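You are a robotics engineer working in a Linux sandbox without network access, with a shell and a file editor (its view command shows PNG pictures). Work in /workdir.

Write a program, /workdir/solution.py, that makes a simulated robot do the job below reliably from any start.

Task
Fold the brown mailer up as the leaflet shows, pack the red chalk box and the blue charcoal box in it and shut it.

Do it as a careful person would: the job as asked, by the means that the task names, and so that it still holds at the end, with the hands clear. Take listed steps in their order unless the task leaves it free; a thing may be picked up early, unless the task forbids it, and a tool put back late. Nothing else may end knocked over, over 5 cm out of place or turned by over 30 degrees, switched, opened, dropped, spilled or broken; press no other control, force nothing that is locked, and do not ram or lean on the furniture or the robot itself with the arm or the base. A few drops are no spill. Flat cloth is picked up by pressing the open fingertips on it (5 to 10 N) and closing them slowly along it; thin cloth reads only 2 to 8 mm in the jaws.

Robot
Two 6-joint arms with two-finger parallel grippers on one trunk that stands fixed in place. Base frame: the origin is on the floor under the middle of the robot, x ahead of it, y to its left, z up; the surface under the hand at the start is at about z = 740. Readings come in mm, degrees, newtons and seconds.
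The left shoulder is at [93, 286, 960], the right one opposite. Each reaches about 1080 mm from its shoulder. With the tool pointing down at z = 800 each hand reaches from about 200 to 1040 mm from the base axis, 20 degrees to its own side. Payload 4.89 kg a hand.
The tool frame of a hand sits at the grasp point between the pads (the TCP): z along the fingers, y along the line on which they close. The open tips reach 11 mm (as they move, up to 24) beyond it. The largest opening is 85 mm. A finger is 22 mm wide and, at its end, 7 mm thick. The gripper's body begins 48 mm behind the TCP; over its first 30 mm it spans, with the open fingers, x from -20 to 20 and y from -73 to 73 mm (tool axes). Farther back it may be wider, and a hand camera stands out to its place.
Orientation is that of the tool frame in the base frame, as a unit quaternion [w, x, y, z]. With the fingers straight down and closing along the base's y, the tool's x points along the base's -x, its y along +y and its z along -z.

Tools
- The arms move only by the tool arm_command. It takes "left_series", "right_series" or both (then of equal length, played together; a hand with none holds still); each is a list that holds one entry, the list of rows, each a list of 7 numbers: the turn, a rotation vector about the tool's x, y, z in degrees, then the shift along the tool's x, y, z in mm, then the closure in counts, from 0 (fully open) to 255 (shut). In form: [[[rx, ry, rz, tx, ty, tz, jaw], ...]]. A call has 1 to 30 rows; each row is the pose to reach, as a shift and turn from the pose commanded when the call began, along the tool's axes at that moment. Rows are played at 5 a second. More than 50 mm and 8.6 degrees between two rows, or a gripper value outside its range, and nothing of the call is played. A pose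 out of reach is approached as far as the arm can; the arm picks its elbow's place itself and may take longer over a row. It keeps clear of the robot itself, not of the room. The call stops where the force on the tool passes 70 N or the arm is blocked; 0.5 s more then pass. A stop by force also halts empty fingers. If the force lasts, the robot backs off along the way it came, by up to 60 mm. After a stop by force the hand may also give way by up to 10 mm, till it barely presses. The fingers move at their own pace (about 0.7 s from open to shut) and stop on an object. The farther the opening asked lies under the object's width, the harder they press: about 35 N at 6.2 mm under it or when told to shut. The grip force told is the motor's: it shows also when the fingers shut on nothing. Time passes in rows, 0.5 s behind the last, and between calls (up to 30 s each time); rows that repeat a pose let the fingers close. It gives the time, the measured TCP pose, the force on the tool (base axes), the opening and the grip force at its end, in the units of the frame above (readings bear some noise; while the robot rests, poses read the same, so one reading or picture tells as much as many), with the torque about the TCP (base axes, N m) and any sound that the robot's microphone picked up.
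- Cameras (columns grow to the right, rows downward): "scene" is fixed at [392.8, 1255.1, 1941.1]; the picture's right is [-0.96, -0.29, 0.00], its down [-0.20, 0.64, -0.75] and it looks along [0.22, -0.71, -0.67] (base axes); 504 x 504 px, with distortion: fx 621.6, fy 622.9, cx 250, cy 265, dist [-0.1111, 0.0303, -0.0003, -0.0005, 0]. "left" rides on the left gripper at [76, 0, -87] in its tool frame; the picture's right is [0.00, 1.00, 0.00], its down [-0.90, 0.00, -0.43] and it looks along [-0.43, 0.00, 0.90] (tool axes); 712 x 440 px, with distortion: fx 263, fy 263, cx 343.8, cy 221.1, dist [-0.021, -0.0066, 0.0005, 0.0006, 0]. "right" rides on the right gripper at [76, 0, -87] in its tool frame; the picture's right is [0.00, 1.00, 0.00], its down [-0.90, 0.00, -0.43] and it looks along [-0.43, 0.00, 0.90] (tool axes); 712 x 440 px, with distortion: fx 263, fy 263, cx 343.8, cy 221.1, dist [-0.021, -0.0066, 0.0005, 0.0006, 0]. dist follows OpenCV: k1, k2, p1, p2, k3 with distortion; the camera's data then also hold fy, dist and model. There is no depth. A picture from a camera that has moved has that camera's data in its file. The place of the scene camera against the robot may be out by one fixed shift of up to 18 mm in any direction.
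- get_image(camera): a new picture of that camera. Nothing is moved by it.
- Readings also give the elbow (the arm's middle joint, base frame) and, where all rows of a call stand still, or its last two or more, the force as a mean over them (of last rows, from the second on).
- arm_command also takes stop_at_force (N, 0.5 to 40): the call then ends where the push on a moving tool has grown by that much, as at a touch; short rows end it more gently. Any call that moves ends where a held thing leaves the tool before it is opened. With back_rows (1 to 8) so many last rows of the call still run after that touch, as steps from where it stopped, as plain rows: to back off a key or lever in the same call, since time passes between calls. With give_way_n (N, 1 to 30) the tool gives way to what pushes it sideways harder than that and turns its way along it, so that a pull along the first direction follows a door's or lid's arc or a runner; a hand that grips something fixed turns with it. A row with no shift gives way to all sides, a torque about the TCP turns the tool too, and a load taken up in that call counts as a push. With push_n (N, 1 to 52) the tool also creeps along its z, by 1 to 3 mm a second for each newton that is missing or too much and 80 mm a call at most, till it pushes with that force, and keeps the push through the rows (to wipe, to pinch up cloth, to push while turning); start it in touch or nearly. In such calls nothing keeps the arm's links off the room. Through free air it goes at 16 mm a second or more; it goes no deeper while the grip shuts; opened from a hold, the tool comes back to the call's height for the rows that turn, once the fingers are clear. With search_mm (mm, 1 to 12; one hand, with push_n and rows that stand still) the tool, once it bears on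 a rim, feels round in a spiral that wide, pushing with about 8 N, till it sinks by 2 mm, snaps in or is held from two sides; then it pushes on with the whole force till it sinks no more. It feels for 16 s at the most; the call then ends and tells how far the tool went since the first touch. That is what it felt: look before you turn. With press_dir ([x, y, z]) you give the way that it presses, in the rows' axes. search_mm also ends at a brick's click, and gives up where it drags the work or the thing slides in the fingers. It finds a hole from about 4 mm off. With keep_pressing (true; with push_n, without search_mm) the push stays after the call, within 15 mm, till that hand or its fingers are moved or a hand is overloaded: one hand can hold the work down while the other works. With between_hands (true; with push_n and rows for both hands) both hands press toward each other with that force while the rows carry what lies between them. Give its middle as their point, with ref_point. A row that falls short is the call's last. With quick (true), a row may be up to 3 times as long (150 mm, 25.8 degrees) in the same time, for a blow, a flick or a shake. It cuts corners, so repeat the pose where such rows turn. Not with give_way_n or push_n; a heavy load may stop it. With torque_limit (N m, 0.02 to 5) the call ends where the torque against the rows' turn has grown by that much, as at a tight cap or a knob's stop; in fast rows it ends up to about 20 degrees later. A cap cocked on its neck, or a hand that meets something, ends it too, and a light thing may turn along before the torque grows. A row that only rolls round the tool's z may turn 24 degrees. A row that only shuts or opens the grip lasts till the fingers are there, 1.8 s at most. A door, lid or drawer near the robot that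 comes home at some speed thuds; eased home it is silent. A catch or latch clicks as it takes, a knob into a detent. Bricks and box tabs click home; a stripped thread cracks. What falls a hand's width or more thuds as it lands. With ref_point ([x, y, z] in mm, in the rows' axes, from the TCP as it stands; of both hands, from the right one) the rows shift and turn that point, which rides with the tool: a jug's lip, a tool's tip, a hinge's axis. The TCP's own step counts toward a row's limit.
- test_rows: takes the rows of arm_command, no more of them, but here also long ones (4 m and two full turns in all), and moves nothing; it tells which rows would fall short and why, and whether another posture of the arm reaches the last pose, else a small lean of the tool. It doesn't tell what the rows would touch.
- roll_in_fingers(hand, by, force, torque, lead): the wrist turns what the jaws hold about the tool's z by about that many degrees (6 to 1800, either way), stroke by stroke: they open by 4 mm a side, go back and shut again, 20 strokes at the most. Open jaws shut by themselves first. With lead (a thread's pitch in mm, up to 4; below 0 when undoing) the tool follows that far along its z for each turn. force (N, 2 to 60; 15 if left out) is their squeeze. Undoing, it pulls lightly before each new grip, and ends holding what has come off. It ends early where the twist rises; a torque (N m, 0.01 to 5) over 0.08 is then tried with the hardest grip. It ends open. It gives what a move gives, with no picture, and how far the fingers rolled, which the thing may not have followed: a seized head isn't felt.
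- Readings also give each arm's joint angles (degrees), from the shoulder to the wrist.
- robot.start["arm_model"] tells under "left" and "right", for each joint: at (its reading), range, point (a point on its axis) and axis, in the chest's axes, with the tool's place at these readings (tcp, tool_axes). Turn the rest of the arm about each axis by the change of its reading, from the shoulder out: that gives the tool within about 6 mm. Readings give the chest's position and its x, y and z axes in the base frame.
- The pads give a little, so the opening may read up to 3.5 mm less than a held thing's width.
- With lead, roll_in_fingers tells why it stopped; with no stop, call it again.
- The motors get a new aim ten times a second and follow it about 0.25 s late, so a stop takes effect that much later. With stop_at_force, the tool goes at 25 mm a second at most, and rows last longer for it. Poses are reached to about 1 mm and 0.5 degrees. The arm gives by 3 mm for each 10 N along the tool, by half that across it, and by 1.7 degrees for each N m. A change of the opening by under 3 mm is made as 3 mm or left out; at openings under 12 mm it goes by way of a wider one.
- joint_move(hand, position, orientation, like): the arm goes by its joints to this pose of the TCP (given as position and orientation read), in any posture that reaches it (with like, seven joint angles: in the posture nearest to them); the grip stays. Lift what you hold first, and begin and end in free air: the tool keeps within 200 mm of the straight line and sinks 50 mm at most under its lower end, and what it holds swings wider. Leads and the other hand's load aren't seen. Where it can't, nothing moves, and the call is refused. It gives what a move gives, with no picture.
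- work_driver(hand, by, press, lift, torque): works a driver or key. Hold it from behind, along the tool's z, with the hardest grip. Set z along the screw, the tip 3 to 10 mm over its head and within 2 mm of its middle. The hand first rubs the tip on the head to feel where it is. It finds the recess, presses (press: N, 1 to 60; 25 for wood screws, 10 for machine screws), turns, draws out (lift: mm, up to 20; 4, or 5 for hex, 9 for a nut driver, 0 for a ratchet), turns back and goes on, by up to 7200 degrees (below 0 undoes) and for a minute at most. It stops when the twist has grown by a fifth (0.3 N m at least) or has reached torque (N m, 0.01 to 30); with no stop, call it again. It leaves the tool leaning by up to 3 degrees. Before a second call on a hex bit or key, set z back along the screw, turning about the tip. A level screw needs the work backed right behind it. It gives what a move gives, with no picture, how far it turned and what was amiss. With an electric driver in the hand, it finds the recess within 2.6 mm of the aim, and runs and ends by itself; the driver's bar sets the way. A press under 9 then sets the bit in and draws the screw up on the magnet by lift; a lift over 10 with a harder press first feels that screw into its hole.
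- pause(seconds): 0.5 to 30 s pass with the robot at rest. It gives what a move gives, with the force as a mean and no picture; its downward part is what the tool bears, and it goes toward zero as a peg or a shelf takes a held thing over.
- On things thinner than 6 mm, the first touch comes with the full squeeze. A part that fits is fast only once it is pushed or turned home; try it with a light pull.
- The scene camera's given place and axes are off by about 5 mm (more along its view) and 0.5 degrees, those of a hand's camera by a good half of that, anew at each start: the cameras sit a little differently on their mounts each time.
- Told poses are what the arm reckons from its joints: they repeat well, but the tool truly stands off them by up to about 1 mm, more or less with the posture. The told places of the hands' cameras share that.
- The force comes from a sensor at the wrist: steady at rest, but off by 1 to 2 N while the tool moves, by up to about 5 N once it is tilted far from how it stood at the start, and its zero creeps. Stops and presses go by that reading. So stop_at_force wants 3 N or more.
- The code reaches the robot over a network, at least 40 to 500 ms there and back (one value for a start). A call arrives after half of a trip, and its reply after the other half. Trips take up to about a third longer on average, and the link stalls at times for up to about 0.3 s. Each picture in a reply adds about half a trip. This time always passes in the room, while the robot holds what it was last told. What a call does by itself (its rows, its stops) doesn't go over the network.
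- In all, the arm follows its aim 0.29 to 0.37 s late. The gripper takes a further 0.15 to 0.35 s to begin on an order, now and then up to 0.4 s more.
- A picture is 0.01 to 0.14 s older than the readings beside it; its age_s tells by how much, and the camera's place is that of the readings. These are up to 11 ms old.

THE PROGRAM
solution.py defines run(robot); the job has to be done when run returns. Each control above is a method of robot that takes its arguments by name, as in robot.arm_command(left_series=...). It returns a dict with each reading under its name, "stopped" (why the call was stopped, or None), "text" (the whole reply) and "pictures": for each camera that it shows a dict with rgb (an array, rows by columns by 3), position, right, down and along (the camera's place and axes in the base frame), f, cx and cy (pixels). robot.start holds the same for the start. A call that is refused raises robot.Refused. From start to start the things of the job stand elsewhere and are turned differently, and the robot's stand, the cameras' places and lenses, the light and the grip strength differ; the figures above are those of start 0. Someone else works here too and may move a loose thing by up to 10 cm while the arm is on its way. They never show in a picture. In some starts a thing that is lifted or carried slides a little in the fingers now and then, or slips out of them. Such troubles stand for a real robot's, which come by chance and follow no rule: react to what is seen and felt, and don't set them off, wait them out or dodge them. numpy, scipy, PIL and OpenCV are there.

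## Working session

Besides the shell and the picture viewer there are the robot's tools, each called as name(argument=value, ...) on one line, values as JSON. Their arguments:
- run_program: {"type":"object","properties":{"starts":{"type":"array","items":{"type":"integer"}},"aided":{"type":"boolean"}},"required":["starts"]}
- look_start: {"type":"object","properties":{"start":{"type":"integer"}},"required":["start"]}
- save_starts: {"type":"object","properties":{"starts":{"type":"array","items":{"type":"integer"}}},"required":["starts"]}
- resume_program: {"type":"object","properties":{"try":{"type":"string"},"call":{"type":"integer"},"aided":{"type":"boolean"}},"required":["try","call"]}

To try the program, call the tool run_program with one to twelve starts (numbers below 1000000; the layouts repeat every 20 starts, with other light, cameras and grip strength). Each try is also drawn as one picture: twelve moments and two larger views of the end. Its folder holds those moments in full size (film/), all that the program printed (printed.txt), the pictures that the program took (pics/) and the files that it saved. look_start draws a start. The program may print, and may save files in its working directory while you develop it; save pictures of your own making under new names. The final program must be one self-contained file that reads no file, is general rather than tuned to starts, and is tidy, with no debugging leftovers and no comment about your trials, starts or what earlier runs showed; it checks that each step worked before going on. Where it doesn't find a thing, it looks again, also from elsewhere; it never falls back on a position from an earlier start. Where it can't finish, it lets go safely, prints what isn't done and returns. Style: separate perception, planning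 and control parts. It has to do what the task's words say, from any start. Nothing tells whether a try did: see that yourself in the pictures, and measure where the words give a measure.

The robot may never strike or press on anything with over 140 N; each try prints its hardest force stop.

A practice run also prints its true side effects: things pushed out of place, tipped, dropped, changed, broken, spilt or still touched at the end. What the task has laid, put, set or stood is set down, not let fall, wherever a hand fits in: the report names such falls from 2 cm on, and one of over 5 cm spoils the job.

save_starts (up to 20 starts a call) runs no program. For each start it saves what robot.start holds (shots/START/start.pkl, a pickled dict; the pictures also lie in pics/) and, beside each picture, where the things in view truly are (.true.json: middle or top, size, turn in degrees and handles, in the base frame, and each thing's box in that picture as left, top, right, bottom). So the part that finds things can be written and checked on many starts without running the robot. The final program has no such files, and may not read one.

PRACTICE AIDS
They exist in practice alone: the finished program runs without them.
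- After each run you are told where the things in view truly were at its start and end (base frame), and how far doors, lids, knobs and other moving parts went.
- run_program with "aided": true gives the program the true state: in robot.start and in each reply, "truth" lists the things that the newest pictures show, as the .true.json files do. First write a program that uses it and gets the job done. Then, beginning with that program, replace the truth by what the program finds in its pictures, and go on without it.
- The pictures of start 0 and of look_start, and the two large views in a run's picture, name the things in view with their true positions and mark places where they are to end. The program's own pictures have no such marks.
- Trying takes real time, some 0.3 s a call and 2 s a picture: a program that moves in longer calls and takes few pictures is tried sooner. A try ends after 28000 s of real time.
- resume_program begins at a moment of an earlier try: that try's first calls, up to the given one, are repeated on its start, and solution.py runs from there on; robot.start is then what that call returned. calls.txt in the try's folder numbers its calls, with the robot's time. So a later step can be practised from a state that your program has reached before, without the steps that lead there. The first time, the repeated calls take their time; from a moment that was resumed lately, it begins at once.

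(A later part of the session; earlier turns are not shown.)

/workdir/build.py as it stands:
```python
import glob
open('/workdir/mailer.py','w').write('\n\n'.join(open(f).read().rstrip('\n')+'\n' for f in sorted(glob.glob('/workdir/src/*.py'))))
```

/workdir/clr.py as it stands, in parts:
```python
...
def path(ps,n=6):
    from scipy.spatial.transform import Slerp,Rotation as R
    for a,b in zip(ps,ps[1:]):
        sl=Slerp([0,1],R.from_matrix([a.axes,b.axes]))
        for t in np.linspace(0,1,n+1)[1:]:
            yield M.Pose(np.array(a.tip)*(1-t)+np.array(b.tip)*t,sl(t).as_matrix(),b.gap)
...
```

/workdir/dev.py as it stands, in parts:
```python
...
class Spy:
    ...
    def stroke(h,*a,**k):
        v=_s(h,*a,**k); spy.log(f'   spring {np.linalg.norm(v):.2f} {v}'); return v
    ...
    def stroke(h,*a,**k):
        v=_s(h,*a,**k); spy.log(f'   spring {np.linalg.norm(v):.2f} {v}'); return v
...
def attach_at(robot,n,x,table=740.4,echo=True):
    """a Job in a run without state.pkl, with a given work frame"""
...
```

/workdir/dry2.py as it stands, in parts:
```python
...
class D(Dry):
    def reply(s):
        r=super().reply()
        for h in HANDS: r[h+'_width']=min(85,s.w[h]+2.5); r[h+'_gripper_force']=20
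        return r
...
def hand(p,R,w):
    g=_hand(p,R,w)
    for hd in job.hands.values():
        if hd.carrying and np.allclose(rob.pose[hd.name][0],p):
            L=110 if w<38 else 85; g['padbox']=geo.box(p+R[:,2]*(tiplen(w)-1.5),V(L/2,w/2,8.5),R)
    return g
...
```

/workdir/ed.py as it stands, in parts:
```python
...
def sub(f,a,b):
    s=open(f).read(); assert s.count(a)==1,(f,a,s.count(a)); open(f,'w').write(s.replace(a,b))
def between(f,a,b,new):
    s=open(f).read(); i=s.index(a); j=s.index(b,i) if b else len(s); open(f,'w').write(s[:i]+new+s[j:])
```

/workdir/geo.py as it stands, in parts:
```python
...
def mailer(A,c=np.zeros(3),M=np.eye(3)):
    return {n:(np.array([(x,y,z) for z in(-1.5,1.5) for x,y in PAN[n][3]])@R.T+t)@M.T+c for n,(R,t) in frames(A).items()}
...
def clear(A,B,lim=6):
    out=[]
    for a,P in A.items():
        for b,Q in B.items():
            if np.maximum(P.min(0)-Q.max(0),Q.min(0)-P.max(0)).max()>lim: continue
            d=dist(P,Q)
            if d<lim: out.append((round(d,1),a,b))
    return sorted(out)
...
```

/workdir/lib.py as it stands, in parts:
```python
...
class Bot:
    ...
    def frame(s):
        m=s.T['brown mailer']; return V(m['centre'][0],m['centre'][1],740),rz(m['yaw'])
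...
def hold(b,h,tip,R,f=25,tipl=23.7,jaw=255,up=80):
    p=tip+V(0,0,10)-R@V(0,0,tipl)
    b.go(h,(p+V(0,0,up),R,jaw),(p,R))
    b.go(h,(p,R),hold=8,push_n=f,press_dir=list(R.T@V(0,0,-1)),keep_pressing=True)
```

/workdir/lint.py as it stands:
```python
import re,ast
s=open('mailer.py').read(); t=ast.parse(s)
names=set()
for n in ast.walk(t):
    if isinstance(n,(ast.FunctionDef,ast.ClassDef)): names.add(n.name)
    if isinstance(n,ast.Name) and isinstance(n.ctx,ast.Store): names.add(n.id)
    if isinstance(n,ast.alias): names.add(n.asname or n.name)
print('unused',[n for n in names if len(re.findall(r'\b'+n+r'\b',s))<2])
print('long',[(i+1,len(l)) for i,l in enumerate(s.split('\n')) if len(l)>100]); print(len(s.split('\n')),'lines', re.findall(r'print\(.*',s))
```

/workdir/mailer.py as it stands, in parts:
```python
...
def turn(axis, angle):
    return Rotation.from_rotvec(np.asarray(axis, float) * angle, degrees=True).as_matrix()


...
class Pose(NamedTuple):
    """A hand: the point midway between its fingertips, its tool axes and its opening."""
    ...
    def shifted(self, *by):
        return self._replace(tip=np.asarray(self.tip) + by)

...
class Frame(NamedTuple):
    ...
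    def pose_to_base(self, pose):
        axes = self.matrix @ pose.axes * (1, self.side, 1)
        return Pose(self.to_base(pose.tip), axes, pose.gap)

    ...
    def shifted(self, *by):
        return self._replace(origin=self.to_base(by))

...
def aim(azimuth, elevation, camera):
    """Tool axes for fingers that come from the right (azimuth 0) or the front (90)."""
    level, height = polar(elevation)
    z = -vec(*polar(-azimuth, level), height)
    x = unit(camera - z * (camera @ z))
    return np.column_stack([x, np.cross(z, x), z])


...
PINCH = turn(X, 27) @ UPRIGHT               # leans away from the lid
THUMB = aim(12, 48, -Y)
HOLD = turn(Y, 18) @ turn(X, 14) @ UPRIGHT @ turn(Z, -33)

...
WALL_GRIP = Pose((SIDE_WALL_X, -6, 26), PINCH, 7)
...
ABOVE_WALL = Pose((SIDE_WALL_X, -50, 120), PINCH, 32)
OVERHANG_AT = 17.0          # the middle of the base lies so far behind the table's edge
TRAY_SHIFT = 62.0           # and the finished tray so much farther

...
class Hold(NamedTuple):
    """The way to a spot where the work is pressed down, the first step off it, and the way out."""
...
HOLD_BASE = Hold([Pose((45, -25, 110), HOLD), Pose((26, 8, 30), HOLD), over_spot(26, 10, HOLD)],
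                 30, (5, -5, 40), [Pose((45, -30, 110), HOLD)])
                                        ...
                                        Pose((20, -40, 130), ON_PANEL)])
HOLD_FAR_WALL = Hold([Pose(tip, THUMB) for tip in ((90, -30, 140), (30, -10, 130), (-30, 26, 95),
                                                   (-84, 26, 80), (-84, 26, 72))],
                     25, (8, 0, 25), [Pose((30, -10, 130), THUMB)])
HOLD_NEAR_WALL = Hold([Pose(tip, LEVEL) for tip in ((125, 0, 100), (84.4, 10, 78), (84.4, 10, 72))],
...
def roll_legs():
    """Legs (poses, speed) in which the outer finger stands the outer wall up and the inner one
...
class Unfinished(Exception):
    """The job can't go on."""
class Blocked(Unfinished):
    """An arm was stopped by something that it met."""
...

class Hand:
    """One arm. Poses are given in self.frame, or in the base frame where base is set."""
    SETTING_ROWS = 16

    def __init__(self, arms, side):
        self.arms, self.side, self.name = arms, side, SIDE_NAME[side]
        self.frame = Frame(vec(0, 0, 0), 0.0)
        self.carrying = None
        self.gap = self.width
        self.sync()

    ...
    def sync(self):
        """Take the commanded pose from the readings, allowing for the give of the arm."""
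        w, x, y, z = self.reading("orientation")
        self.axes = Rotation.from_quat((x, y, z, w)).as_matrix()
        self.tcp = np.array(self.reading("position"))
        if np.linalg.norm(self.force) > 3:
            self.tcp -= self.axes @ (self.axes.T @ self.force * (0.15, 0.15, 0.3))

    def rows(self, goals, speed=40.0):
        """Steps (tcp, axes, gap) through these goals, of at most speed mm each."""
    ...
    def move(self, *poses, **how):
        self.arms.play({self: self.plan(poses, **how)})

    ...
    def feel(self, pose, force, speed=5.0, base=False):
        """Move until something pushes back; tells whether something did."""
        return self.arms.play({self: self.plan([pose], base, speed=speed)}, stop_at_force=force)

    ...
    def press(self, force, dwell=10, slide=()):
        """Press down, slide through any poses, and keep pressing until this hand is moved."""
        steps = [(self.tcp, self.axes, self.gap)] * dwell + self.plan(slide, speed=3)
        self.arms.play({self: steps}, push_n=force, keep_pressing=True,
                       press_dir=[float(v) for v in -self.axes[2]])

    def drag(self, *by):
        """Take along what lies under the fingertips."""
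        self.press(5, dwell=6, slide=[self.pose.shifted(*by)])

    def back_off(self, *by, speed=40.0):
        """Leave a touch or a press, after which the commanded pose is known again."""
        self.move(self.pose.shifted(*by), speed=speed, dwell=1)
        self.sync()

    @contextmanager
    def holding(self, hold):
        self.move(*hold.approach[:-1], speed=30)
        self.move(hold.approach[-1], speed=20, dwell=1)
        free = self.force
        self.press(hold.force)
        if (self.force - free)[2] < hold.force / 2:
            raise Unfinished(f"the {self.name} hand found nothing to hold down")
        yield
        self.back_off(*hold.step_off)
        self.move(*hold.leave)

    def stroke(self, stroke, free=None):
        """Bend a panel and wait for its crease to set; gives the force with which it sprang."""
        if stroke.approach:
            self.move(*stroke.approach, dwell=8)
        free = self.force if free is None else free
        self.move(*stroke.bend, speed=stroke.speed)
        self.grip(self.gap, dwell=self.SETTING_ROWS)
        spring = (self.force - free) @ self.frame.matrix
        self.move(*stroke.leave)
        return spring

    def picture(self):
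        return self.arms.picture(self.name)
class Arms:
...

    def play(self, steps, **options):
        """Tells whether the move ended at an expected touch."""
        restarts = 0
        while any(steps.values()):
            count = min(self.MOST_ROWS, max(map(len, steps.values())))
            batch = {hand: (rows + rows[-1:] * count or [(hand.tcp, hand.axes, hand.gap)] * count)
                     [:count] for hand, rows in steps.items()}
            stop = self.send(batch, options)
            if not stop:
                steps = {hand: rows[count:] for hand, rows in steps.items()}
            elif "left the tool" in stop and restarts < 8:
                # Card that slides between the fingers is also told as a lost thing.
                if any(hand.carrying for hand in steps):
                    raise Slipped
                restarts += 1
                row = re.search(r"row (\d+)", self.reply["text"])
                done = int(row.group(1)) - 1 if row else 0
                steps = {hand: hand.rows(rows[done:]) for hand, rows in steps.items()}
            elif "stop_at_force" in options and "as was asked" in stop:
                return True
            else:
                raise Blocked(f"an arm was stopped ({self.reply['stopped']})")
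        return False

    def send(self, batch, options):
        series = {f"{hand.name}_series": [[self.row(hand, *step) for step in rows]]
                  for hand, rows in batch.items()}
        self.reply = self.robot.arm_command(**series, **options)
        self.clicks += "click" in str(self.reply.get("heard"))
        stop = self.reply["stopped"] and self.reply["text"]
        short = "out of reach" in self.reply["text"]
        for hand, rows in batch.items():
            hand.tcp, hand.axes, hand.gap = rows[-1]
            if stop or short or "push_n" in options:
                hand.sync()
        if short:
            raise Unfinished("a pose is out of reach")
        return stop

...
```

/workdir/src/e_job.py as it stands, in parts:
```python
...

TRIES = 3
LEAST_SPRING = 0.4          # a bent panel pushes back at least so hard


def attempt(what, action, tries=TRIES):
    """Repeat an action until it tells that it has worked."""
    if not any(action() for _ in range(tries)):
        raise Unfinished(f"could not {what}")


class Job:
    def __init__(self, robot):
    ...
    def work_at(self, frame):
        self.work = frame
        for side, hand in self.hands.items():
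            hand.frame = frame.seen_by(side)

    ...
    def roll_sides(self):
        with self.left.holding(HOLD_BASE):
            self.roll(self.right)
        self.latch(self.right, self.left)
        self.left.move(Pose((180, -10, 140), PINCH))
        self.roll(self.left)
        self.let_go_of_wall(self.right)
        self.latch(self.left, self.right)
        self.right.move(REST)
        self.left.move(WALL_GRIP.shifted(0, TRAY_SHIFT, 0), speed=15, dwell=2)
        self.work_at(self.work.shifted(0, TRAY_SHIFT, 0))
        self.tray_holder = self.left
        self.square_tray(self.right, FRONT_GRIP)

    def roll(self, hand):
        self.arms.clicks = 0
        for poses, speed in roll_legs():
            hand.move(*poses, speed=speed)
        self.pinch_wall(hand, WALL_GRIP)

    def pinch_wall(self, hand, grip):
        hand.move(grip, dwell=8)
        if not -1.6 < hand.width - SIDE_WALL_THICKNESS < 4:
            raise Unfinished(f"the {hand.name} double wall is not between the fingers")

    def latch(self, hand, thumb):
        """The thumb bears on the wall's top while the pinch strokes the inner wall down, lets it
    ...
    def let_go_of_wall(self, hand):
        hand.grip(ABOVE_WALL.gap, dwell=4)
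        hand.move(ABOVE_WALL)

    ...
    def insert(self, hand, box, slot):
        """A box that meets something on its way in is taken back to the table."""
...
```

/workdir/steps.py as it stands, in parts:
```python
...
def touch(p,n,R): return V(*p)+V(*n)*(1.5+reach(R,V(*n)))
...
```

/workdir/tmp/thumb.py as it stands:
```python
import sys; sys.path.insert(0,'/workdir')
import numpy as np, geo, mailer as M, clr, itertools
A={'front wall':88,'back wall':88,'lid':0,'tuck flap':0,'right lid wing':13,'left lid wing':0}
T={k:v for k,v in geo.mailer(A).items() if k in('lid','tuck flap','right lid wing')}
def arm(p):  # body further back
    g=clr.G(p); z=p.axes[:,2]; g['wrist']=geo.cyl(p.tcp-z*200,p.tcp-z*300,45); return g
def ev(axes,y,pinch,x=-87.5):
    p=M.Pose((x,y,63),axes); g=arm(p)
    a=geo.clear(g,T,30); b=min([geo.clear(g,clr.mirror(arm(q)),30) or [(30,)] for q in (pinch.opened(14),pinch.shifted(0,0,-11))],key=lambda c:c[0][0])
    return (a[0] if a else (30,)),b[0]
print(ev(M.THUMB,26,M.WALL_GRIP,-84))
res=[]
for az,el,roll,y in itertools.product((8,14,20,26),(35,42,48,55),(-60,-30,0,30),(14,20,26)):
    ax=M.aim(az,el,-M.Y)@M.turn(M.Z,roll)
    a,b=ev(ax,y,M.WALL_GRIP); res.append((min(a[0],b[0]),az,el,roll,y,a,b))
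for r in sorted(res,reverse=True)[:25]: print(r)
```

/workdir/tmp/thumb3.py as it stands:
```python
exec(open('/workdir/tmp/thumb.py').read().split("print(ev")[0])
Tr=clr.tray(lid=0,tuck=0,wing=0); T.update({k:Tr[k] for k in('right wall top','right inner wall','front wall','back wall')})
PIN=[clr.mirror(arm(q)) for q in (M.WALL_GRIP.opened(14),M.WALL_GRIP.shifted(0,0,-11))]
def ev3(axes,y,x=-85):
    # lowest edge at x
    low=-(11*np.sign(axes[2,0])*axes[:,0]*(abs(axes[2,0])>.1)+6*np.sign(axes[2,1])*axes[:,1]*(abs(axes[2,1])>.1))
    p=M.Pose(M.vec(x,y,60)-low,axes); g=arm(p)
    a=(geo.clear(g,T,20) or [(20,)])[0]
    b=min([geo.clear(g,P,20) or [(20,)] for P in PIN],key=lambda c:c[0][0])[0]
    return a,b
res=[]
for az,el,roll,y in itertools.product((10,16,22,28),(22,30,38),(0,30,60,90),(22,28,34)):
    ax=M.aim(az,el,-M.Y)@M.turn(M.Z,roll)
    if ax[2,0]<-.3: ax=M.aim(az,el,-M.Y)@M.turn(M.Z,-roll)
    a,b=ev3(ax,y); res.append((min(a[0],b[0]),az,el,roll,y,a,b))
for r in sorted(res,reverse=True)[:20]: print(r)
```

```bash
cd /workdir && cat ed.py && cat > tmp/e71.py <<'EOF'
import sys; sys.path.insert(0,'/workdir')
from ed import *
sub(P,'THUMB = aim(12, 48, -Y)\n','THUMB = turn(Z, -22) @ aim(0, 26, -Y)       # the edge of its tip lies aslant across a side wall\n')
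sub(P,'''HOLD_FAR_WALL = Hold([Pose(tip, THUMB) for tip in ((90, -30, 140), (30, -10, 130), (-30, 26, 95),
                                                   (-84, 26, 80), (-84, 26, 72))],
                     25, (8, 0, 25), [Pose((30, -10, 130), THUMB)])''',
'''HOLD_FAR_WALL = Hold([Pose(tip, THUMB) for tip in ((70, -25, 125), (-30, 26, 95), (-86, 29, 82),
                                                   (-86, 29, 74))],
                     25, (12, 0, 20), [Pose(tip, THUMB) for tip in ((-30, 26, 95), (70, -25, 125))])''')
sub(C,'''        self.carrying = None
        self.gap = self.width
''','''        self.carrying = self.pressing = None
        self.gap = self.width
''')
sub(C,'''                       press_dir=[float(v) for v in -self.axes[2]])
''','''                       press_dir=[float(v) for v in -self.axes[2]])

    def steady(self):
        """Take up the pose or the press again that a jolt has made this hand give up."""
        pose = self.base_pose
        self.sync()
        if self.pressing:
            self.press(self.pressing)
        else:
            self.move(pose, base=True, speed=3)
''')
between(C,'''    @contextmanager
    def holding(self, hold):''','''    def stroke(self''','''    @contextmanager
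    def holding(self, hold):
        def found():
            self.move(hold.approach[-1], speed=20, dwell=1)
            free = self.force
            self.press(hold.force)
            if (self.force - free)[2] > hold.force / 2:
                return True
            self.back_off(*hold.step_off)

        self.move(*hold.approach[:-1], speed=30)
        attempt(f"hold the mailer down with the {self.name} hand", found)
        yield
        self.back_off(*hold.step_off)
        self.move(*hold.leave)

''')
between(C,'''    def play(self, steps, **options):''','''    def send(self''','''    def play(self, steps, **options):
        """Tells whether the move ended at an expected touch."""
        restarts, guard = 0, {}
        while any(steps.values()):
            count = min(self.MOST_ROWS, max(map(len, steps.values())))
            batch = {hand: (rows + rows[-1:] * count or [(hand.tcp, hand.axes, hand.gap)] * count)
                     [:count] for hand, rows in steps.items()}
            stop = self.send(batch, options or guard)
            if not stop:
                steps = {hand: rows[count:] for hand, rows in steps.items()}
                continue
            if "stop_at_force" in options and "as was asked" in stop:
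                return True
            if "left the tool" in stop and restarts < 8:
                # Card that slides between the fingers is also told as a lost thing.
                if any(hand.carrying for hand in steps):
                    raise Slipped
                restarts += 1
            elif "passed its limit" in stop and len(steps) == 1 and not guard:
                # After one jolt the work is held anew, and the move is finished by feel.
                guard = {"stop_at_force": 25}
                self.hands[-next(iter(steps)).side].steady()
            else:
                raise Blocked(f"an arm was stopped ({self.reply['stopped']})")
            row = re.search(r"row (\\d+)", stop)
            done = int(row.group(1)) - 1 if row else 0
            steps = {hand: hand.rows(rows[done:]) for hand, rows in steps.items()}
        return False

''')
sub(C,'''            hand.tcp, hand.axes, hand.gap = rows[-1]
''','''            hand.tcp, hand.axes, hand.gap = rows[-1]
            hand.pressing = options.get("push_n")
''')
sub(J,'''TRIES = 3
LEAST_SPRING = 0.4          # a bent panel pushes back at least so hard


def attempt(what, action, tries=TRIES):
    """Repeat an action until it tells that it has worked."""
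    if not any(action() for _ in range(tries)):
        raise Unfinished(f"could not {what}")


''','''LEAST_SPRING = 0.4          # a bent panel pushes back at least so hard


''')
sub(C,'''class Hand:
''','''TRIES = 3


def attempt(what, action, tries=TRIES):
    """Repeat an action until it tells that it has worked."""
    if not any(action() for _ in range(tries)):
        raise Unfinished(f"could not {what}")


class Hand:
''')
sub(J,'''            self.roll(self.right)
        self.latch(self.right, self.left)
''','''            self.roll(self.right)
        self.work_at(self.work.shifted(0, TRAY_SHIFT, 0))
        self.right.move(WALL_GRIP, speed=10, dwell=2)
        self.latch(self.right, self.left)
''')
sub(J,'''        self.left.move(WALL_GRIP.shifted(0, TRAY_SHIFT, 0), speed=15, dwell=2)
        self.work_at(self.work.shifted(0, TRAY_SHIFT, 0))
''','')
sub(P,"# and the finished tray so much farther","# and so much farther once the side walls are up")
EOF
python tmp/e71.py && python build.py && python lint.py; cat > tmp/thumb5.py <<'EOF'
exec(open('/workdir/tmp/thumb3.py').read().split("def ev3")[0])
def chk(ps,T,n=5):
    for p in clr.path(ps,n):
        g=arm(p); a=(geo.clear(g,T,14) or [(20,)])[0]
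        b=min([geo.clear(g,P,14) or [(20,)] for P in PIN],key=lambda c:c[0][0])[0]
        if a[0]<14 or b[0]<14: print(np.round(p.tip),a,b)
H=M.HOLD_FAR_WALL
print('from ABOVE_WALL'); chk([M.ABOVE_WALL,*H.approach],T)
A={'front wall':83,'back wall':83,'lid':0,'tuck flap':0,'right lid wing':13,'right outer wall':46,'right wall top':46}
T2={k:v for k,v in geo.mailer(A).items() if k in('lid','tuck flap','right lid wing','right inner wall','right wall top','front wall')}
print('from HOLD_BASE'); chk([M.HOLD_BASE.leave[-1].shifted(0,-62,0),*H.approach],T2)
print('leave'); chk([H.approach[-1].shifted(0,0,-9),H.approach[-1].shifted(0,0,-9).shifted(*H.step_off),*H.leave,M.Pose((180,-10,140),M.PINCH)],T2)
print('shift'); 
for dy in (0,20,40,62):
    g=arm(M.HOLD_BASE.leave[-1].shifted(0,-dy,0)); print(dy,geo.clear(g,T2,25)[:2],geo.clear(g,PIN[0],25)[:2])
EOF
python tmp/thumb5.py 2>&1 | sed 's/np.float64//g'
```

```text
P,C,J,A,S='src/c_plan.py','src/d_control.py','src/e_job.py','src/a_model.py','src/b_see.py'
def sub(f,a,b):
    s=open(f).read(); assert s.count(a)==1,(f,a,s.count(a)); open(f,'w').write(s.replace(a,b))
def between(f,a,b,new):
    s=open(f).read(); i=s.index(a); j=s.index(b,i) if b else len(s); open(f,'w').write(s[:i]+new+s[j:])
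unused ['run']
long []
1561 lines ['print(points):', 'print(blank):', 'print(blank.to_base(np.vstack(list(folded_panels({}).values()))))', 'print(blank), *(footprint(box_rim(*item)) for item in boxes.items())]', 'print(work.to_base(middle)),', 'print(work.to_base(lane))]', 'print(f"Stopped: {trouble}. Not done: {\', \'.join(name for name, _ in steps[index:])}.")', 'print("The mailer is folded, packed and shut.")']
from ABOVE_WALL
[-30.  26.  95.] ((11.0), 'block', 'lid') (20,)
[-41.  27.  92.] ((10.3), 'block', 'lid') (20,)
[-52.  27.  90.] ((9.6), 'block', 'lid') (20,)
[-64.  28.  87.] ((8.9), 'block', 'lid') (20,)
[-75.  28.  85.] ((8.2), 'block', 'lid') (20,)
[-86.  29.  82.] ((7.5), 'block', 'lid') ((11.0), 'coupler+', 'block')
[-86.  29.  80.] ((7.4), 'block', 'lid') ((11.0), 'coupler+', 'block')
[-86.  29.  79.] ((7.4), 'block', 'lid') ((11.0), 'coupler+', 'block')
[-86.  29.  77.] ((7.3), 'block', 'lid') ((11.1), 'coupler+', 'block')
[-86.  29.  76.] ((7.3), 'block', 'lid') ((11.2), 'spring-', 'coupler+')
[-86.  29.  74.] ((7.2), 'block', 'lid') ((10.7), 'spring-', 'coupler+')
from HOLD_BASE
[ 70. -25. 125.] ((10.5), 'coupler-', 'right inner wall') (20,)
[ 50. -15. 119.] ((0.0), 'coupler-', 'right inner wall') (20,)
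[ 30.  -5. 113.] ((0.0), 'coupler-', 'right inner wall') (20,)
[ 10.   6. 107.] ((7.5), 'coupler-', 'right inner wall') (20,)
[-86.  29.  82.] (20,) ((11.0), 'coupler+', 'block')
[-86.  29.  80.] (20,) ((11.0), 'coupler+', 'block')
[-86.  29.  79.] (20,) ((11.0), 'coupler+', 'block')
[-86.  29.  77.] (20,) ((11.1), 'coupler+', 'block')
[-86.  29.  76.] (20,) ((11.2), 'spring-', 'coupler+')
[-86.  29.  74.] (20,) ((10.7), 'spring-', 'coupler+')
leave
[-84.  29.  69.] (20,) ((9.8), 'spring-', 'knuckle+')
[-81.  29.  73.] (20,) ((11.6), 'spring-', 'coupler+')
[-79.  29.  77.] (20,) ((13.4), 'spring-', 'coupler+')
[ 10.   6. 107.] ((7.5), 'coupler-', 'right inner wall') (20,)
[ 30.  -5. 113.] ((0.0), 'coupler-', 'right inner wall') (20,)
[ 50. -15. 119.] ((0.0), 'coupler-', 'right inner wall') (20,)
[ 70. -25. 125.] ((10.5), 'coupler-', 'right inner wall') (20,)
shift
0 [] []
20 [] []
40 [] []
62 [] []
```

```bash
cd /workdir && python - <<'EOF'
from ed import *
between(P,'HOLD_FAR_WALL = ','HOLD_NEAR_WALL','''TO_FAR_WALL = [Pose(tip, THUMB) for tip in ((60, -25, 150), (-20, 22, 115), (-86, 29, 82))]
HOLD_FAR_WALL = Hold([*TO_FAR_WALL, TO_FAR_WALL[-1].shifted(0, 0, -8)],
                     25, (12, 0, 20), TO_FAR_WALL[1::-1])
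''')
EOF
python build.py && python tmp/thumb5.py 2>&1 | sed 's/np.float64//g' | grep -v "^\[-86" ; python dry2.py 590 655 2>&1 | tail -8
cat > t.py <<'EOF'
import dev
M=dev.M
def run(robot):
    job,spy=dev.attach_at(robot,140,612.7)
    job.roll_sides()
EOF
```

```text
from ABOVE_WALL
[-46.  25. 102.] ((12.4), 'block', 'tuck flap') (20,)
[-60.  26.  95.] ((10.8), 'block', 'lid') (20,)
[-73.  28.  89.] ((9.1), 'block', 'lid') (20,)
from HOLD_BASE
[ 28.  -6. 136.] ((10.7), 'coupler-', 'right inner wall') (20,)
[ 12.   3. 129.] ((8.7), 'coupler-', 'right inner wall') (20,)
leave
[-84.  29.  69.] (20,) ((9.8), 'spring-', 'knuckle+')
[-81.  29.  73.] (20,) ((11.6), 'spring-', 'coupler+')
[-79.  29.  77.] (20,) ((13.4), 'spring-', 'coupler+')
[ 12.   3. 129.] ((8.7), 'coupler-', 'right inner wall') (20,)
[ 28.  -6. 136.] ((10.7), 'coupler-', 'right inner wall') (20,)
shift
0 [] []
20 [] []
40 [] []
62 [] []
fold_in_grip:1232.stroke:995 !! call 161 {'hands': (9.8, 'body', 'coupler+', 0)}
insert:1438.feel:935 !! call 167 {'hands': (12.3, 'coupler-', 'coupler+', 8)}
insert:1444.grip:931 !! call 168 {'hands': (13.0, 'coupler-', 'coupler+', 0)}
put_in:1411.insert:1445 !! call 169 {'hands': (12.3, 'coupler-', 'coupler+', 0)}
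pack:1424.push_back:1485 !! call 191 {'hands': (14.3, 'coupler-', 'coupler+', 4)}
push_back:1487.feel:935 !! call 192 {'hands': (14.3, 'coupler-', 'coupler+', 0)}
pack:1424.push_back:1488 !! call 193 {'hands': (14.4, 'coupler-', 'coupler+', 0)}
pack:1424.push_back:1490 !! call 195 {'hands': (14.3, 'coupler-', 'coupler+', 0)}
```

resume_program(try="062_start41", call=140, aided=true)

```text
start 41: the program ran to its end; ended at 504 s after 50 calls; force stops 0; side effects: order mailer left side is still touched; order mailer left inner is still touched; picture: runs/071_start41/film.png
truly, at the start (base frame, mm): brown mailer middle [764.0, -29.0, 741.0], turned 2.0 degrees; red chalk box middle [774.0, -286.0, 748.0], turned -113.0 degrees; brown mailer inside top [764.0, -25.0, 743.0], turned 2.0 degrees; blue charcoal box middle [804.0, 297.0, 748.0], turned 180.0 degrees; brown mailer left lid wing middle [661.0, 127.0, 741.0], turned to 0.0 degrees (shut 90.0, open 0.0); brown mailer left front ear middle [659.0, -112.0, 741.0], turned to -0.0 degrees (shut 90.0, open 0.0); brown mailer left inner wall middle [583.0, -35.0, 741.0], turned to -0.0 degrees (shut 90.0, open 0.0); brown mailer left wall top middle [614.0, -34.0, 741.0], turned to -0.0 degrees (shut 90.0, open 0.0); brown mailer tuck flap middle [757.0, 205.0, 741.0], turned to -0.0 degrees (shut 90.0, open 0.0); brown mailer left outer wall middle [647.0, -33.0, 741.0], turned to -0.0 degrees (shut 90.0, open 0.0); brown mailer left back ear middle [654.0, 46.0, 741.0], turned to 0.0 degrees (shut 90.0, open 0.0); brown mailer lid middle [759.0, 130.0, 741.0], turned to -0.0 degrees (shut 90.0, open 0.0); brown mailer front wall middle [767.0, -109.0, 741.0], turned to 0.0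 degrees (shut 90.0, open 0.0); brown mailer back wall middle [762.0, 51.0, 741.0], turned to -0.0 degrees (shut 90.0, open 0.0)
truly, at the end (base frame, mm): brown mailer middle [675.0, -1.0, 742.0], turned -90.0 degrees; red chalk box middle [695.0, -370.0, 748.0], turned -180.0 degrees; brown mailer inside top [679.0, -1.0, 743.0], turned -90.0 degrees; blue charcoal box middle [804.0, 297.0, 748.0], turned 180.0 degrees; brown mailer left wall top middle [675.0, 84.0, 799.0], turned to 93.6 degrees (shut 90.0, open 0.0); brown mailer left front ear middle [646.0, 84.0, 769.0], turned to 89.4 degrees (shut 90.0, open 0.0); brown mailer left inner wall middle [675.0, 81.0, 771.0], turned to 86.9 degrees (shut 90.0, open 0.0); brown mailer left outer wall middle [675.0, 88.0, 771.0], turned to 89.6 degrees (shut 90.0, open 0.0); brown mailer left back ear middle [704.0, 84.0, 769.0], turned to 89.4 degrees (shut 90.0, open 0.0); brown mailer front wall middle [623.0, -1.0, 770.0], turned to 89.7 degrees (shut 90.0, open 0.0); brown mailer left lid wing middle [727.0, 97.0, 850.0], turned to 0.0 degrees (shut 90.0, open 0.0); brown mailer right wall top middle [675.0, -86.0, 799.0], turned to 93.3 degrees (shut 90.0, open 0.0); brown mailer right lid wing middle [722.0, -98.0, 850.0], turned to 12.8 degrees (shut 90.0, open 0.0); brown mailer back wall middle [726.0, -1.0, 771.0], turned to 89.6 degrees (shut 90.0, open 0.0); brown mailer right front ear middle [645.0, -86.0, 769.0], turned to 89.4 degrees (shut 90.0, open 0.0); brown mailer lid middle [727.0, -1.0, 849.0], turned to -0.1 degrees (shut 90.0, open 0.0)
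truly, parts that move: brown mailer left lid wing turns from 90 (shut) to 0 (open) degrees: 0 at the start, 0 to 0 on the way, 0 at the end; brown mailer left front ear turns from 90 (shut) to 0 (open) degrees: -0 at the start, -17 to 143.4 on the way, 89.4 at the end; brown mailer left inner wall turns from 90 (shut) to 0 (open) degrees: -0 at the start, -0 to 109.6 on the way, 86.9 at the end; brown mailer left wall top turns from 90 (shut) to 0 (open) degrees: -0 at the start, -0 to 99.4 on the way, 93.6 at the end; brown mailer tuck flap turns from 90 (shut) to 0 (open) degrees: -0 at the start, -0.1 to -0 on the way, -0.1 at the end; brown mailer left outer wall turns from 90 (shut) to 0 (open) degrees: -0 at the start, -0.2 to 90.4 on the way, 89.6 at the end; brown mailer left back ear turns from 90 (shut) to 0 (open) degrees: 0 at the start, -28.1 to 148 on the way, 89.4 at the end; brown mailer lid turns from 90 (shut) to 0 (open) degrees: -0 at the start, -1.3 to 4.4 on the way, -0.1 at the end
l_sides.roll l:F[-1.8 -0.7  0.8] w49.9 g0.0 | B=89 lout=44 rbe=89 rfe=89 
#165 t446.1 roll_sides.roll l:F[-1.2  2.9  3.1] w50.4 g2.1 | M=(0,-4,2,0,0) lbe=90 lfe=90 lin=8 lout=90 ltop=83 rbe=90 rfe=90 rtop=94 
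#166 t448.2 roll_sides.roll l:F[-1.4  0.8  1.1] w43.6 g2.3 | M=(1,-4,2,0,0) lin=17 ltop=99 stop 6 (left hand): the held thing left the tool; the commanded pose is now the measured one
#167 t450.5 roll_sides.roll l:F[-1.8  0.1  0.7] w34.1 g1.8 | lin=48 stop 7 (left hand): the held thing left the tool; the commanded pose is now the measured one
#168 t451.4 roll_sides.roll l:F[-1.8 -0.1  3.3] w33.7 g1.4 | lin=49 
#169 t454.6 roll_sides.roll l:F[-0.9 -2.9 -1.3] w15.2 g7.2 | M=(0,-4,4,0,1) lbe=89 lfe=89 lin=99 lout=89 ltop=74 rtop=95 
#170 t457.2 roll.pinch_wall l:F[-1.7 -0.7 -2.6] w9.7 g14.6 | lbe=90 lfe=90 lin=110 lout=90 ltop=70 
#171 t459.3 let_go_of_wall.grip r:F[-0.5  0.1 -0.6] w31.7 g0.0 | M=(1,-4,6,0,0) lin=109 ltop=71 rbe=89 rfe=89 rtop=93 
#172 t460.7 roll_sides.let_go_of_wall r:F[-0.6  0.  -0.6] w31.7 g0.0 |  
#173 t464.6 clicked.holding r:F[-1.9 -0.2 -3.8] w0.0 g29.3 |  
#174 t465.8 holding.found r:F[-1.8 -0.1 -3.9] w0.0 g29.5 |  
#175 t468.7 found.press r:F[-1.3 -0.2 23.6] w0.0 g29.8 | F=89 M=(1,-5,3,0,2) lin=96 ltop=84 heard: click
#176 t471.4 latch.clicked l:F[-7.4 -1.5  4.9] w9.7 g14.6 | M=(1,-4,2,0,0) lin=87 ltop=93 
#177 t474.8 clicked.grip l:F[-1.6 -0.2  0.3] w13.6 g0.2 | M=(1,-4,1,0,0) lin=86 ltop=94 
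#178 t475.9 latch.clicked l:F[-1.7 -0.1  0. ] w13.6 g0.1 |  
#179 t478.8 latch.clicked l:F[ 0.5 -2.4  0.5] w9.7 g21.1 | M=(1,-3,1,0,0) lbe=89 lfe=89 ltop=95 
#180 t480.0 holding.back_off r:F[-2.   0.5 -4.4] w0.0 g29.6 | M=(0,-4,2,0,0) lbe=90 lfe=90 
#181 t481.9 clicked.holding r:F[-1.6  0.4 -3.9] w0.0 g29.9 | M=(0,-4,1,0,0) 
#182 t484.5 clicked.pinch_wall l:F[-1.2  0.2  2.6] w9.7 g21.1 | B=90 F=90 M=(0,-3,1,0,0) 
#183 t486.2 roll_sides r:F[-1.1  0.3 -3.2] w0.0 g29.9 | M=(0,-4,1,0,0) 
#184 t490.5 roll_sides.square_tray r:F[-0.1 -0.4  0. ] w31.9 g0.0 |  
#185 t492.5 square_tray.grip l:F[-1.3 -0.5  0. ] w16.5 g0.1 | M=(0,-3,1,0,0) lbe=89 lfe=89 ltop=94 
#186 t493.8 roll_sides.square_tray l:F[-2.1 -0.2  0.3] w16.5 g0.1 |  
#187 t496.8 roll_sides.square_tray r:F[ 0.2 -0.3 -0.2] w2.9 g32.0 | M=(1,0,2,0,0) 
#188 t498.9 roll_sides.square_tray r:F[ 0.1 -0.1 -0.4] w31.9 g0.1 | M=(1,0,1,0,0) 
#189 t501.9 square_tray.pinch_wall l:F[-1.9 -0.2 -0.1] w9.7 g22.3 | M=(1,0,2,0,0) lin=87 
#190 t503.8 roll_sides.square_tray r:F[ 0.   0.2 -0.7] w31.9 g0.1 |
```

```bash
cd /workdir
head -27 runs/071_start41/log.txt | cut -c1-190; python dry2.py 590 655 2>&1 | head -20 | cut -c1-150
```

```text
#141 t387.3 roll_sides.holding l:F[-1.2 -0.2  0.7] w0.0 g29.2 |  
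#142 t388.4 holding.found l:F[-1.3 -0.4  0.4] w0.0 g29.7 |  
#143 t391.2 found.press l:F[-7.5  2.5 31. ] w0.0 g27.0 |  
#144 t393.3 roll_sides.roll r:F[-1.3  0.  -1.7] w49.9 g0.0 | M=(2,-5,1,0,0) rout=49 rtop=47 
#145 t396.8 roll_sides.roll r:F[-1.8 -3.9  1.7] w50.4 g1.4 | rbe=90 rfe=90 rin=15 rout=90 rtop=78 rwing=13 
#146 t398.7 roll_sides.roll r:F[ 1.3 -1.  -1.8] w45.1 g2.8 | rin=32 rtop=82 stopped in row 5 (right hand): the held thing left the tool; the commanded pose is now the measured one
#147 t401.0 roll_sides.roll r:F[-0.1 -4.5  3.7] w35.6 g3.9 | B=83 F=83 rin=60 rtop=87 
#148 t404.2 roll_sides.roll r:F[ 1.  -3.9 -7.4] w14.1 g5.2 | F=82 M=(1,-5,1,0,0) rin=103 rtop=70 
#149 t406.8 roll.pinch_wall r:F[-0.9 -5.9 -7.6] w9.2 g6.2 | rin=111 rtop=69 
#150 t408.1 holding.back_off l:F[-1.1 -0.5  0.2] w0.0 g29.9 | M=(0,-5,3,0,1) rin=110 rtop=70 
#151 t409.5 roll_sides.holding l:F[-0.9 -0.5 -0.1] w0.0 g30.6 |  
#152 t412.9 roll_sides r:F[-0.9  0.2 -1.5] w9.2 g5.8 | M=(0,-5,3,0,0) blue=(-297,129,8,-90,0) red=(370,20,8,-90,0) 
#153 t416.9 clicked.holding l:F[-2.8 -0.3  1.8] w0.0 g30.1 | M=(0,-5,4,0,1) 
#154 t418.0 holding.found l:F[-2.9 -0.8  1.7] w0.0 g29.3 |  
#155 t420.8 found.press l:F[-3.4 -0.9 22.8] w0.0 g29.5 | B=88 F=83 M=(0,-6,2,0,1) rfe=89 rin=97 rtop=84 heard: click
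#156 t424.2 latch.clicked r:F[-2.6 -1.6  5.7] w9.7 g21.0 | F=88 M=(-1,-5,2,0,0) lfe=84 lid=0 rbe=89 rin=86 rtop=95 
#157 t427.8 clicked.grip r:F[-0.7 -0.2 -0.8] w13.6 g0.0 | rin=85 
#158 t428.9 latch.clicked r:F[-0.5 -0.3 -0.7] w13.6 g0.0 |  
#159 t431.9 latch.clicked r:F[ 2.5  0.  -0.9] w9.7 g21.7 | M=(-1,-4,2,0,0) rin=86 
#160 t433.0 holding.back_off l:F[-2.9 -0.9  1.6] w0.0 g30.6 | rbe=90 rfe=90 
#161 t434.8 clicked.holding l:F[-2.8 -0.9  1.6] w0.0 g29.7 |  
#162 t437.3 clicked.pinch_wall r:F[-0.4  0.1 -0.6] w9.7 g21.1 |  
#163 t440.8 roll_sides l:F[-1.4 -0.6  0.3] w0.0 g29.7 |  
#164 t442.5 roll_sides.roll l:F[-1.8 -0.7  0.8] w49.9 g0.0 | B=89 lout=44 rbe=89 rfe=89 
#165 t446.1 roll_sides.roll l:F[-1.2  2.9  3.1] w50.4 g2.1 | M=(0,-4,2,0,0) lbe=90 lfe=90 lin=8 lout=90 ltop=83 rbe=90 rfe=90 rtop=94 
#166 t448.2 roll_sides.roll l:F[-1.4  0.8  1.1] w43.6 g2.3 | M=(1,-4,2,0,0) lin=17 ltop=99 stopped in row 6 (left hand): the held thing left the tool; the commanded pose is now the measured 
#167 t450.5 roll_sides.roll l:F[-1.8  0.1  0.7] w34.1 g1.8 | lin=48 stopped in row 7 (left hand): the held thing left the tool; the commanded pose is now the measured one
edge 590.0
raise_sides:1265 !! call 52 {'hands': (13.9, 'knuckle-', 'block', 16)}
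fold:1221.stroke:992 !! call 55 {'hands': (10.1, 'pad-', 'spring+', 13)}
stroke:993.grip:931 !! call 56 {'hands': (10.1, 'pad-', 'spring+', 0)}
fold:1221.stroke:992 !! call 72 {'hands': (10.1, 'spring-', 'pad+', 13)}
stroke:993.grip:931 !! call 73 {'hands': (10.1, 'spring-', 'pad+', 0)}
roll_sides:1276.roll:1291 !! call 92 {'hands': (14.1, 'coupler-', 'coupler+', 8)}
latch:1311.clicked:1303 !! call 97 {'hands': (11.4, 'spring+', 'coupler+', 16)}
latch:1311.clicked:1303 !! call 98 {'hands': (8.8, 'spring+', 'knuckle+', 0)}
latch:1311.clicked:1304 !! call 99 {'hands': (9.0, 'spring+', 'knuckle+', 0)}
clicked:1305.grip:931 !! call 100 {'hands': (11.2, 'spring+', 'coupler+', 0)}
latch:1311.clicked:1306 !! call 101 {'hands': (7.7, 'spring+', 'knuckle+', 1)}
latch:1311.clicked:1307 !! call 102 {'hands': (8.8, 'spring+', 'knuckle+', 0)}
latch:1311.clicked:1303 !! call 114 {'hands': (11.4, 'coupler-', 'spring-', 16)}
latch:1311.clicked:1303 !! call 115 {'hands': (8.8, 'knuckle-', 'spring-', 0)}
latch:1311.clicked:1304 !! call 116 {'hands': (9.0, 'knuckle-', 'spring-', 0)}
clicked:1305.grip:931 !! call 117 {'hands': (11.2, 'coupler-', 'spring-', 0)}
latch:1311.clicked:1306 !! call 118 {'hands': (7.7, 'knuckle-', 'spring-', 1)}
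latch:1311.clicked:1307 !! call 119 {'hands': (8.8, 'knuckle-', 'spring-', 0)}
fold_in_grip:1232.stroke:992 !! call 159 {'hands': (9.8, 'body', 'coupler+', 21)}
```

```bash
cd /workdir && cat > t.py <<'EOF'
import dev
M=dev.M
def run(robot):
    job,spy=dev.attach_at(robot,176,611.5)
    def put(h,p):
        b=h.frame.pose_to_base(p); h.tcp,h.axes,h.gap=b.tcp,b.axes,b.gap
    legs=M.roll_legs()
    put(job.right,M.WALL_GRIP); put(job.left,legs[1][0][-1])
    real=robot.arm_command; first=[1]
    class R:
        def __getattr__(s,n): return getattr(robot,n)
        def arm_command(s,**k):
            if first: first.pop(); r=dict(robot.start); r['stopped']=r.get('stopped') or 'limit'; return r
            return real(**k)
    spy.r=R()
    for poses,speed in legs[2:]: job.left.move(*poses,speed=speed)
    job.pinch_wall(job.left,M.WALL_GRIP)
    job.let_go_of_wall(job.right); job.latch(job.left,job.right)
EOF
```

```text
(no output)
```

resume_program(try="062_start25", call=177, aided=true)

```text
start 25: the program ran to its end; ended at 508 s after 16 calls; force stops 1, the hardest at 70 N; side effects: order mailer left side is still touched; order mailer left inner is still touched; picture: runs/072_start25/film.png
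truly, at the start (base frame, mm): brown mailer middle [748.0, 190.0, 741.0], turned -126.0 degrees; red chalk box middle [852.0, -102.0, 748.0], turned -128.0 degrees; brown mailer inside top [752.0, 188.0, 743.0], turned -126.0 degrees; blue charcoal box middle [719.0, 442.0, 748.0], turned 44.0 degrees; brown mailer left front ear middle [746.0, 324.0, 741.0], turned to -0.0 degrees (shut 90.0, open 0.0); brown mailer front wall middle [683.0, 237.0, 741.0], turned to 0.0 degrees (shut 90.0, open 0.0); brown mailer left outer wall middle [817.0, 286.0, 741.0], turned to -0.0 degrees (shut 90.0, open 0.0); brown mailer left wall top middle [835.0, 312.0, 741.0], turned to -0.0 degrees (shut 90.0, open 0.0); brown mailer left inner wall middle [854.0, 338.0, 741.0], turned to -0.0 degrees (shut 90.0, open 0.0); brown mailer right front ear middle [621.0, 149.0, 741.0], turned to -0.0 degrees (shut 90.0, open 0.0); brown mailer left back ear middle [875.0, 232.0, 741.0], turned to 0.0 degrees (shut 90.0, open 0.0); brown mailer right outer wall middle [680.0, 95.0, 741.0], turned to -0.0 degrees (shut 90.0, open 0.0); brown mailer back wall middle [814.0, 144.0, 741.0], turned to -0.0 degrees (shut 90.0, open 0.0); brown mailer right wall top middle [661.0, 68.0, 741.0], turned to -0.0 degrees (shut 90.0, open 0.0)
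truly, at the end (base frame, mm): brown mailer middle [611.0, -2.0, 742.0], turned -90.0 degrees; red chalk box middle [705.0, -361.0, 748.0], turned -176.0 degrees; brown mailer inside top [615.0, -2.0, 743.0], turned -90.0 degrees; blue charcoal box middle [719.0, 442.0, 748.0], turned 44.0 degrees; brown mailer left wall top middle [611.0, 83.0, 799.0], turned to 94.5 degrees (shut 90.0, open 0.0); brown mailer left front ear middle [581.0, 83.0, 769.0], turned to 89.4 degrees (shut 90.0, open 0.0); brown mailer left inner wall middle [611.0, 80.0, 771.0], turned to 86.0 degrees (shut 90.0, open 0.0); brown mailer left outer wall middle [611.0, 86.0, 771.0], turned to 89.6 degrees (shut 90.0, open 0.0); brown mailer left back ear middle [640.0, 83.0, 769.0], turned to 89.4 degrees (shut 90.0, open 0.0); brown mailer left lid wing middle [664.0, 96.0, 850.0], turned to 0.0 degrees (shut 90.0, open 0.0); brown mailer front wall middle [559.0, -3.0, 770.0], turned to 89.4 degrees (shut 90.0, open 0.0); brown mailer right lid wing middle [661.0, -100.0, 850.0], turned to 9.5 degrees (shut 90.0, open 0.0); brown mailer right wall top middle [611.0, -88.0, 799.0], turned to 92.3 degrees (shut 90.0, open 0.0); brown mailer back wall middle [663.0, -2.0, 771.0], turned to 89.4 degrees (shut 90.0, open 0.0); brown mailer tuck flap middle [666.0, -2.0, 925.0], turned to 0.1 degrees (shut 90.0, open 0.0); brown mailer lid middle [664.0, -2.0, 849.0], turned to -0.7 degrees (shut 90.0, open 0.0)
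truly, parts that move: brown mailer left front ear turns from 90 (shut) to 0 (open) degrees: -0 at the start, -0 to 90 on the way, 89.4 at the end; brown mailer front wall turns from 90 (shut) to 0 (open) degrees: 0 at the start, 0 to 89.4 on the way, 89.4 at the end; brown mailer left outer wall turns from 90 (shut) to 0 (open) degrees: -0 at the start, -0 to 90.4 on the way, 89.6 at the end; brown mailer left wall top turns from 90 (shut) to 0 (open) degrees: -0 at the start, -0 to 98.9 on the way, 94.5 at the end; brown mailer left inner wall turns from 90 (shut) to 0 (open) degrees: -0 at the start, -0 to 109.1 on the way, 86 at the end; brown mailer right front ear turns from 90 (shut) to 0 (open) degrees: -0 at the start, -0 to 90 on the way, 89.4 at the end; brown mailer left back ear turns from 90 (shut) to 0 (open) degrees: 0 at the start, 0 to 90 on the way, 89.4 at the end; brown mailer right outer wall turns from 90 (shut) to 0 (open) degrees: -0 at the start, -0 to 90.4 on the way, 89.5 at the end
F=88 M=(1,-4,6,1,4) blue=(-442,108,8,134,0) lbe=90 lfe=90 lin=8 lout=90 ltop=97 red=(361,93,8,-86,0) rfe=90 rin=86 rout=90 rtop=94 rwing=10
right [85.  -5.2 24.6] 10.0 [-2.4 -2.1  2.3]
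left [67.6 -4.  53.9] 44.8 [-1.5  3.3 -2.3]
#177 t468.8  l:F[-1.5  3.3 -2.3] w44.8 g1.9 |  stops so far: 1, the hardest at 70 N stop 2 (right hand): the force on the tool passed its limit at 70 N (the readings are from after the
#178 t469.9 steady r:F[-0.3 -3.3  1.4] w10.0 g12.8 | M=(1,-4,7,0,3) stops so far: 1, the hardest at 70 N
#179 t474.0  l:F[-2.5  2.3  1.3] w34.8 g2.1 | B=88 M=(1,-2,4,0,1) lin=50 ltop=99 rfe=89 rin=87 stops so far: 1, the hardest at 70 N
#180 t476.6  l:F[-1.1 -3.7 -0.3] w24.1 g19.3 | M=(-3,-1,7,0,1) lbe=89 lfe=89 lin=67 lout=89 ltop=95 rfe=90 stops so far: 1, the hardest at 70 N
#181 t480.0 pinch_wall l:F[-1.7  3.3 -2.7] w9.6 g11.3 | M=(1,-2,7,0,1) lbe=90 lfe=90 lin=109 lout=90 ltop=71 stops so far: 1, the hardest at 70 N
#182 t482.0 let_go_of_wall.grip r:F[-0.1 -0.5  2.1] w31.4 g0.1 | M=(2,-2,8,0,0) ltop=72 rfe=89 rtop=92 stops so far: 1, the hardest at 70 N
#183 t483.6 let_go_of_wall r:F[0.3 0.  1.4] w31.4 g0.0 |  stops so far: 1, the hardest at 70 N
#184 t487.7 clicked.holding r:F[1.2 0.2 1.4] w0.0 g18.4 | lid=-1 stops so far: 1, the hardest at 70 N
#185 t488.9 holding.found r:F[0.6 0.5 0.6] w0.0 g18.8 |  stops so far: 1, the hardest at 70 N
#186 t491.8 found.press r:F[ 2.9 -0.6 23.5] w0.0 g18.6 | B=89 F=89 M=(2,-4,4,0,3) lin=98 ltop=82 heard: click stops so far: 1, the hardest at 70 N
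#187 t494.6 latch.clicked l:F[-5.   2.2  4.2] w9.6 g11.8 | M=(2,-2,2,0,0) lbe=89 lfe=89 lin=92 ltop=88 stops so far: 1, the hardest at 70 N
#188 t497.9 clicked.grip l:F[-2.5  1.1 -1.1] w13.7 g0.0 | lin=84 ltop=95 stops so far: 1, the hardest at 70 N
#189 t499.1 latch.clicked l:F[-2.6  1.  -1.6] w13.7 g0.0 |  stops so far: 1, the hardest at 70 N
#190 t502.2 latch.clicked l:F[-4.3  3.2  0. ] w9.6 g11.2 | M=(2,-2,1,0,0) lin=86 stops so far: 1, the hardest at 70 N
#191 t503.4 holding.back_off r:F[0.3 0.  1.1] w0.0 g18.3 | M=(3,-1,2,0,0) lbe=90 lfe=90 ltop=94 stops so far: 1, the hardest at 70 N
#192 t505.3 clicked.holding r:F[-0.2 -0.2  1.1] w0.0 g18.6 | M=(2,-1,2,0,0) lbe=89 lfe=89 stops so far: 1, the hardest at 70 N
#193 t507.9 clicked.pinch_wall l:F[-2.2  0.3  2. ] w9.6 g10.9 |  stops so far: 1, the hardest at 70 N
```

```bash
cd /workdir; cat > t.py <<'EOF'
import dev
def run(robot): dev.run(robot)
EOF
```

```text
(no output)
```

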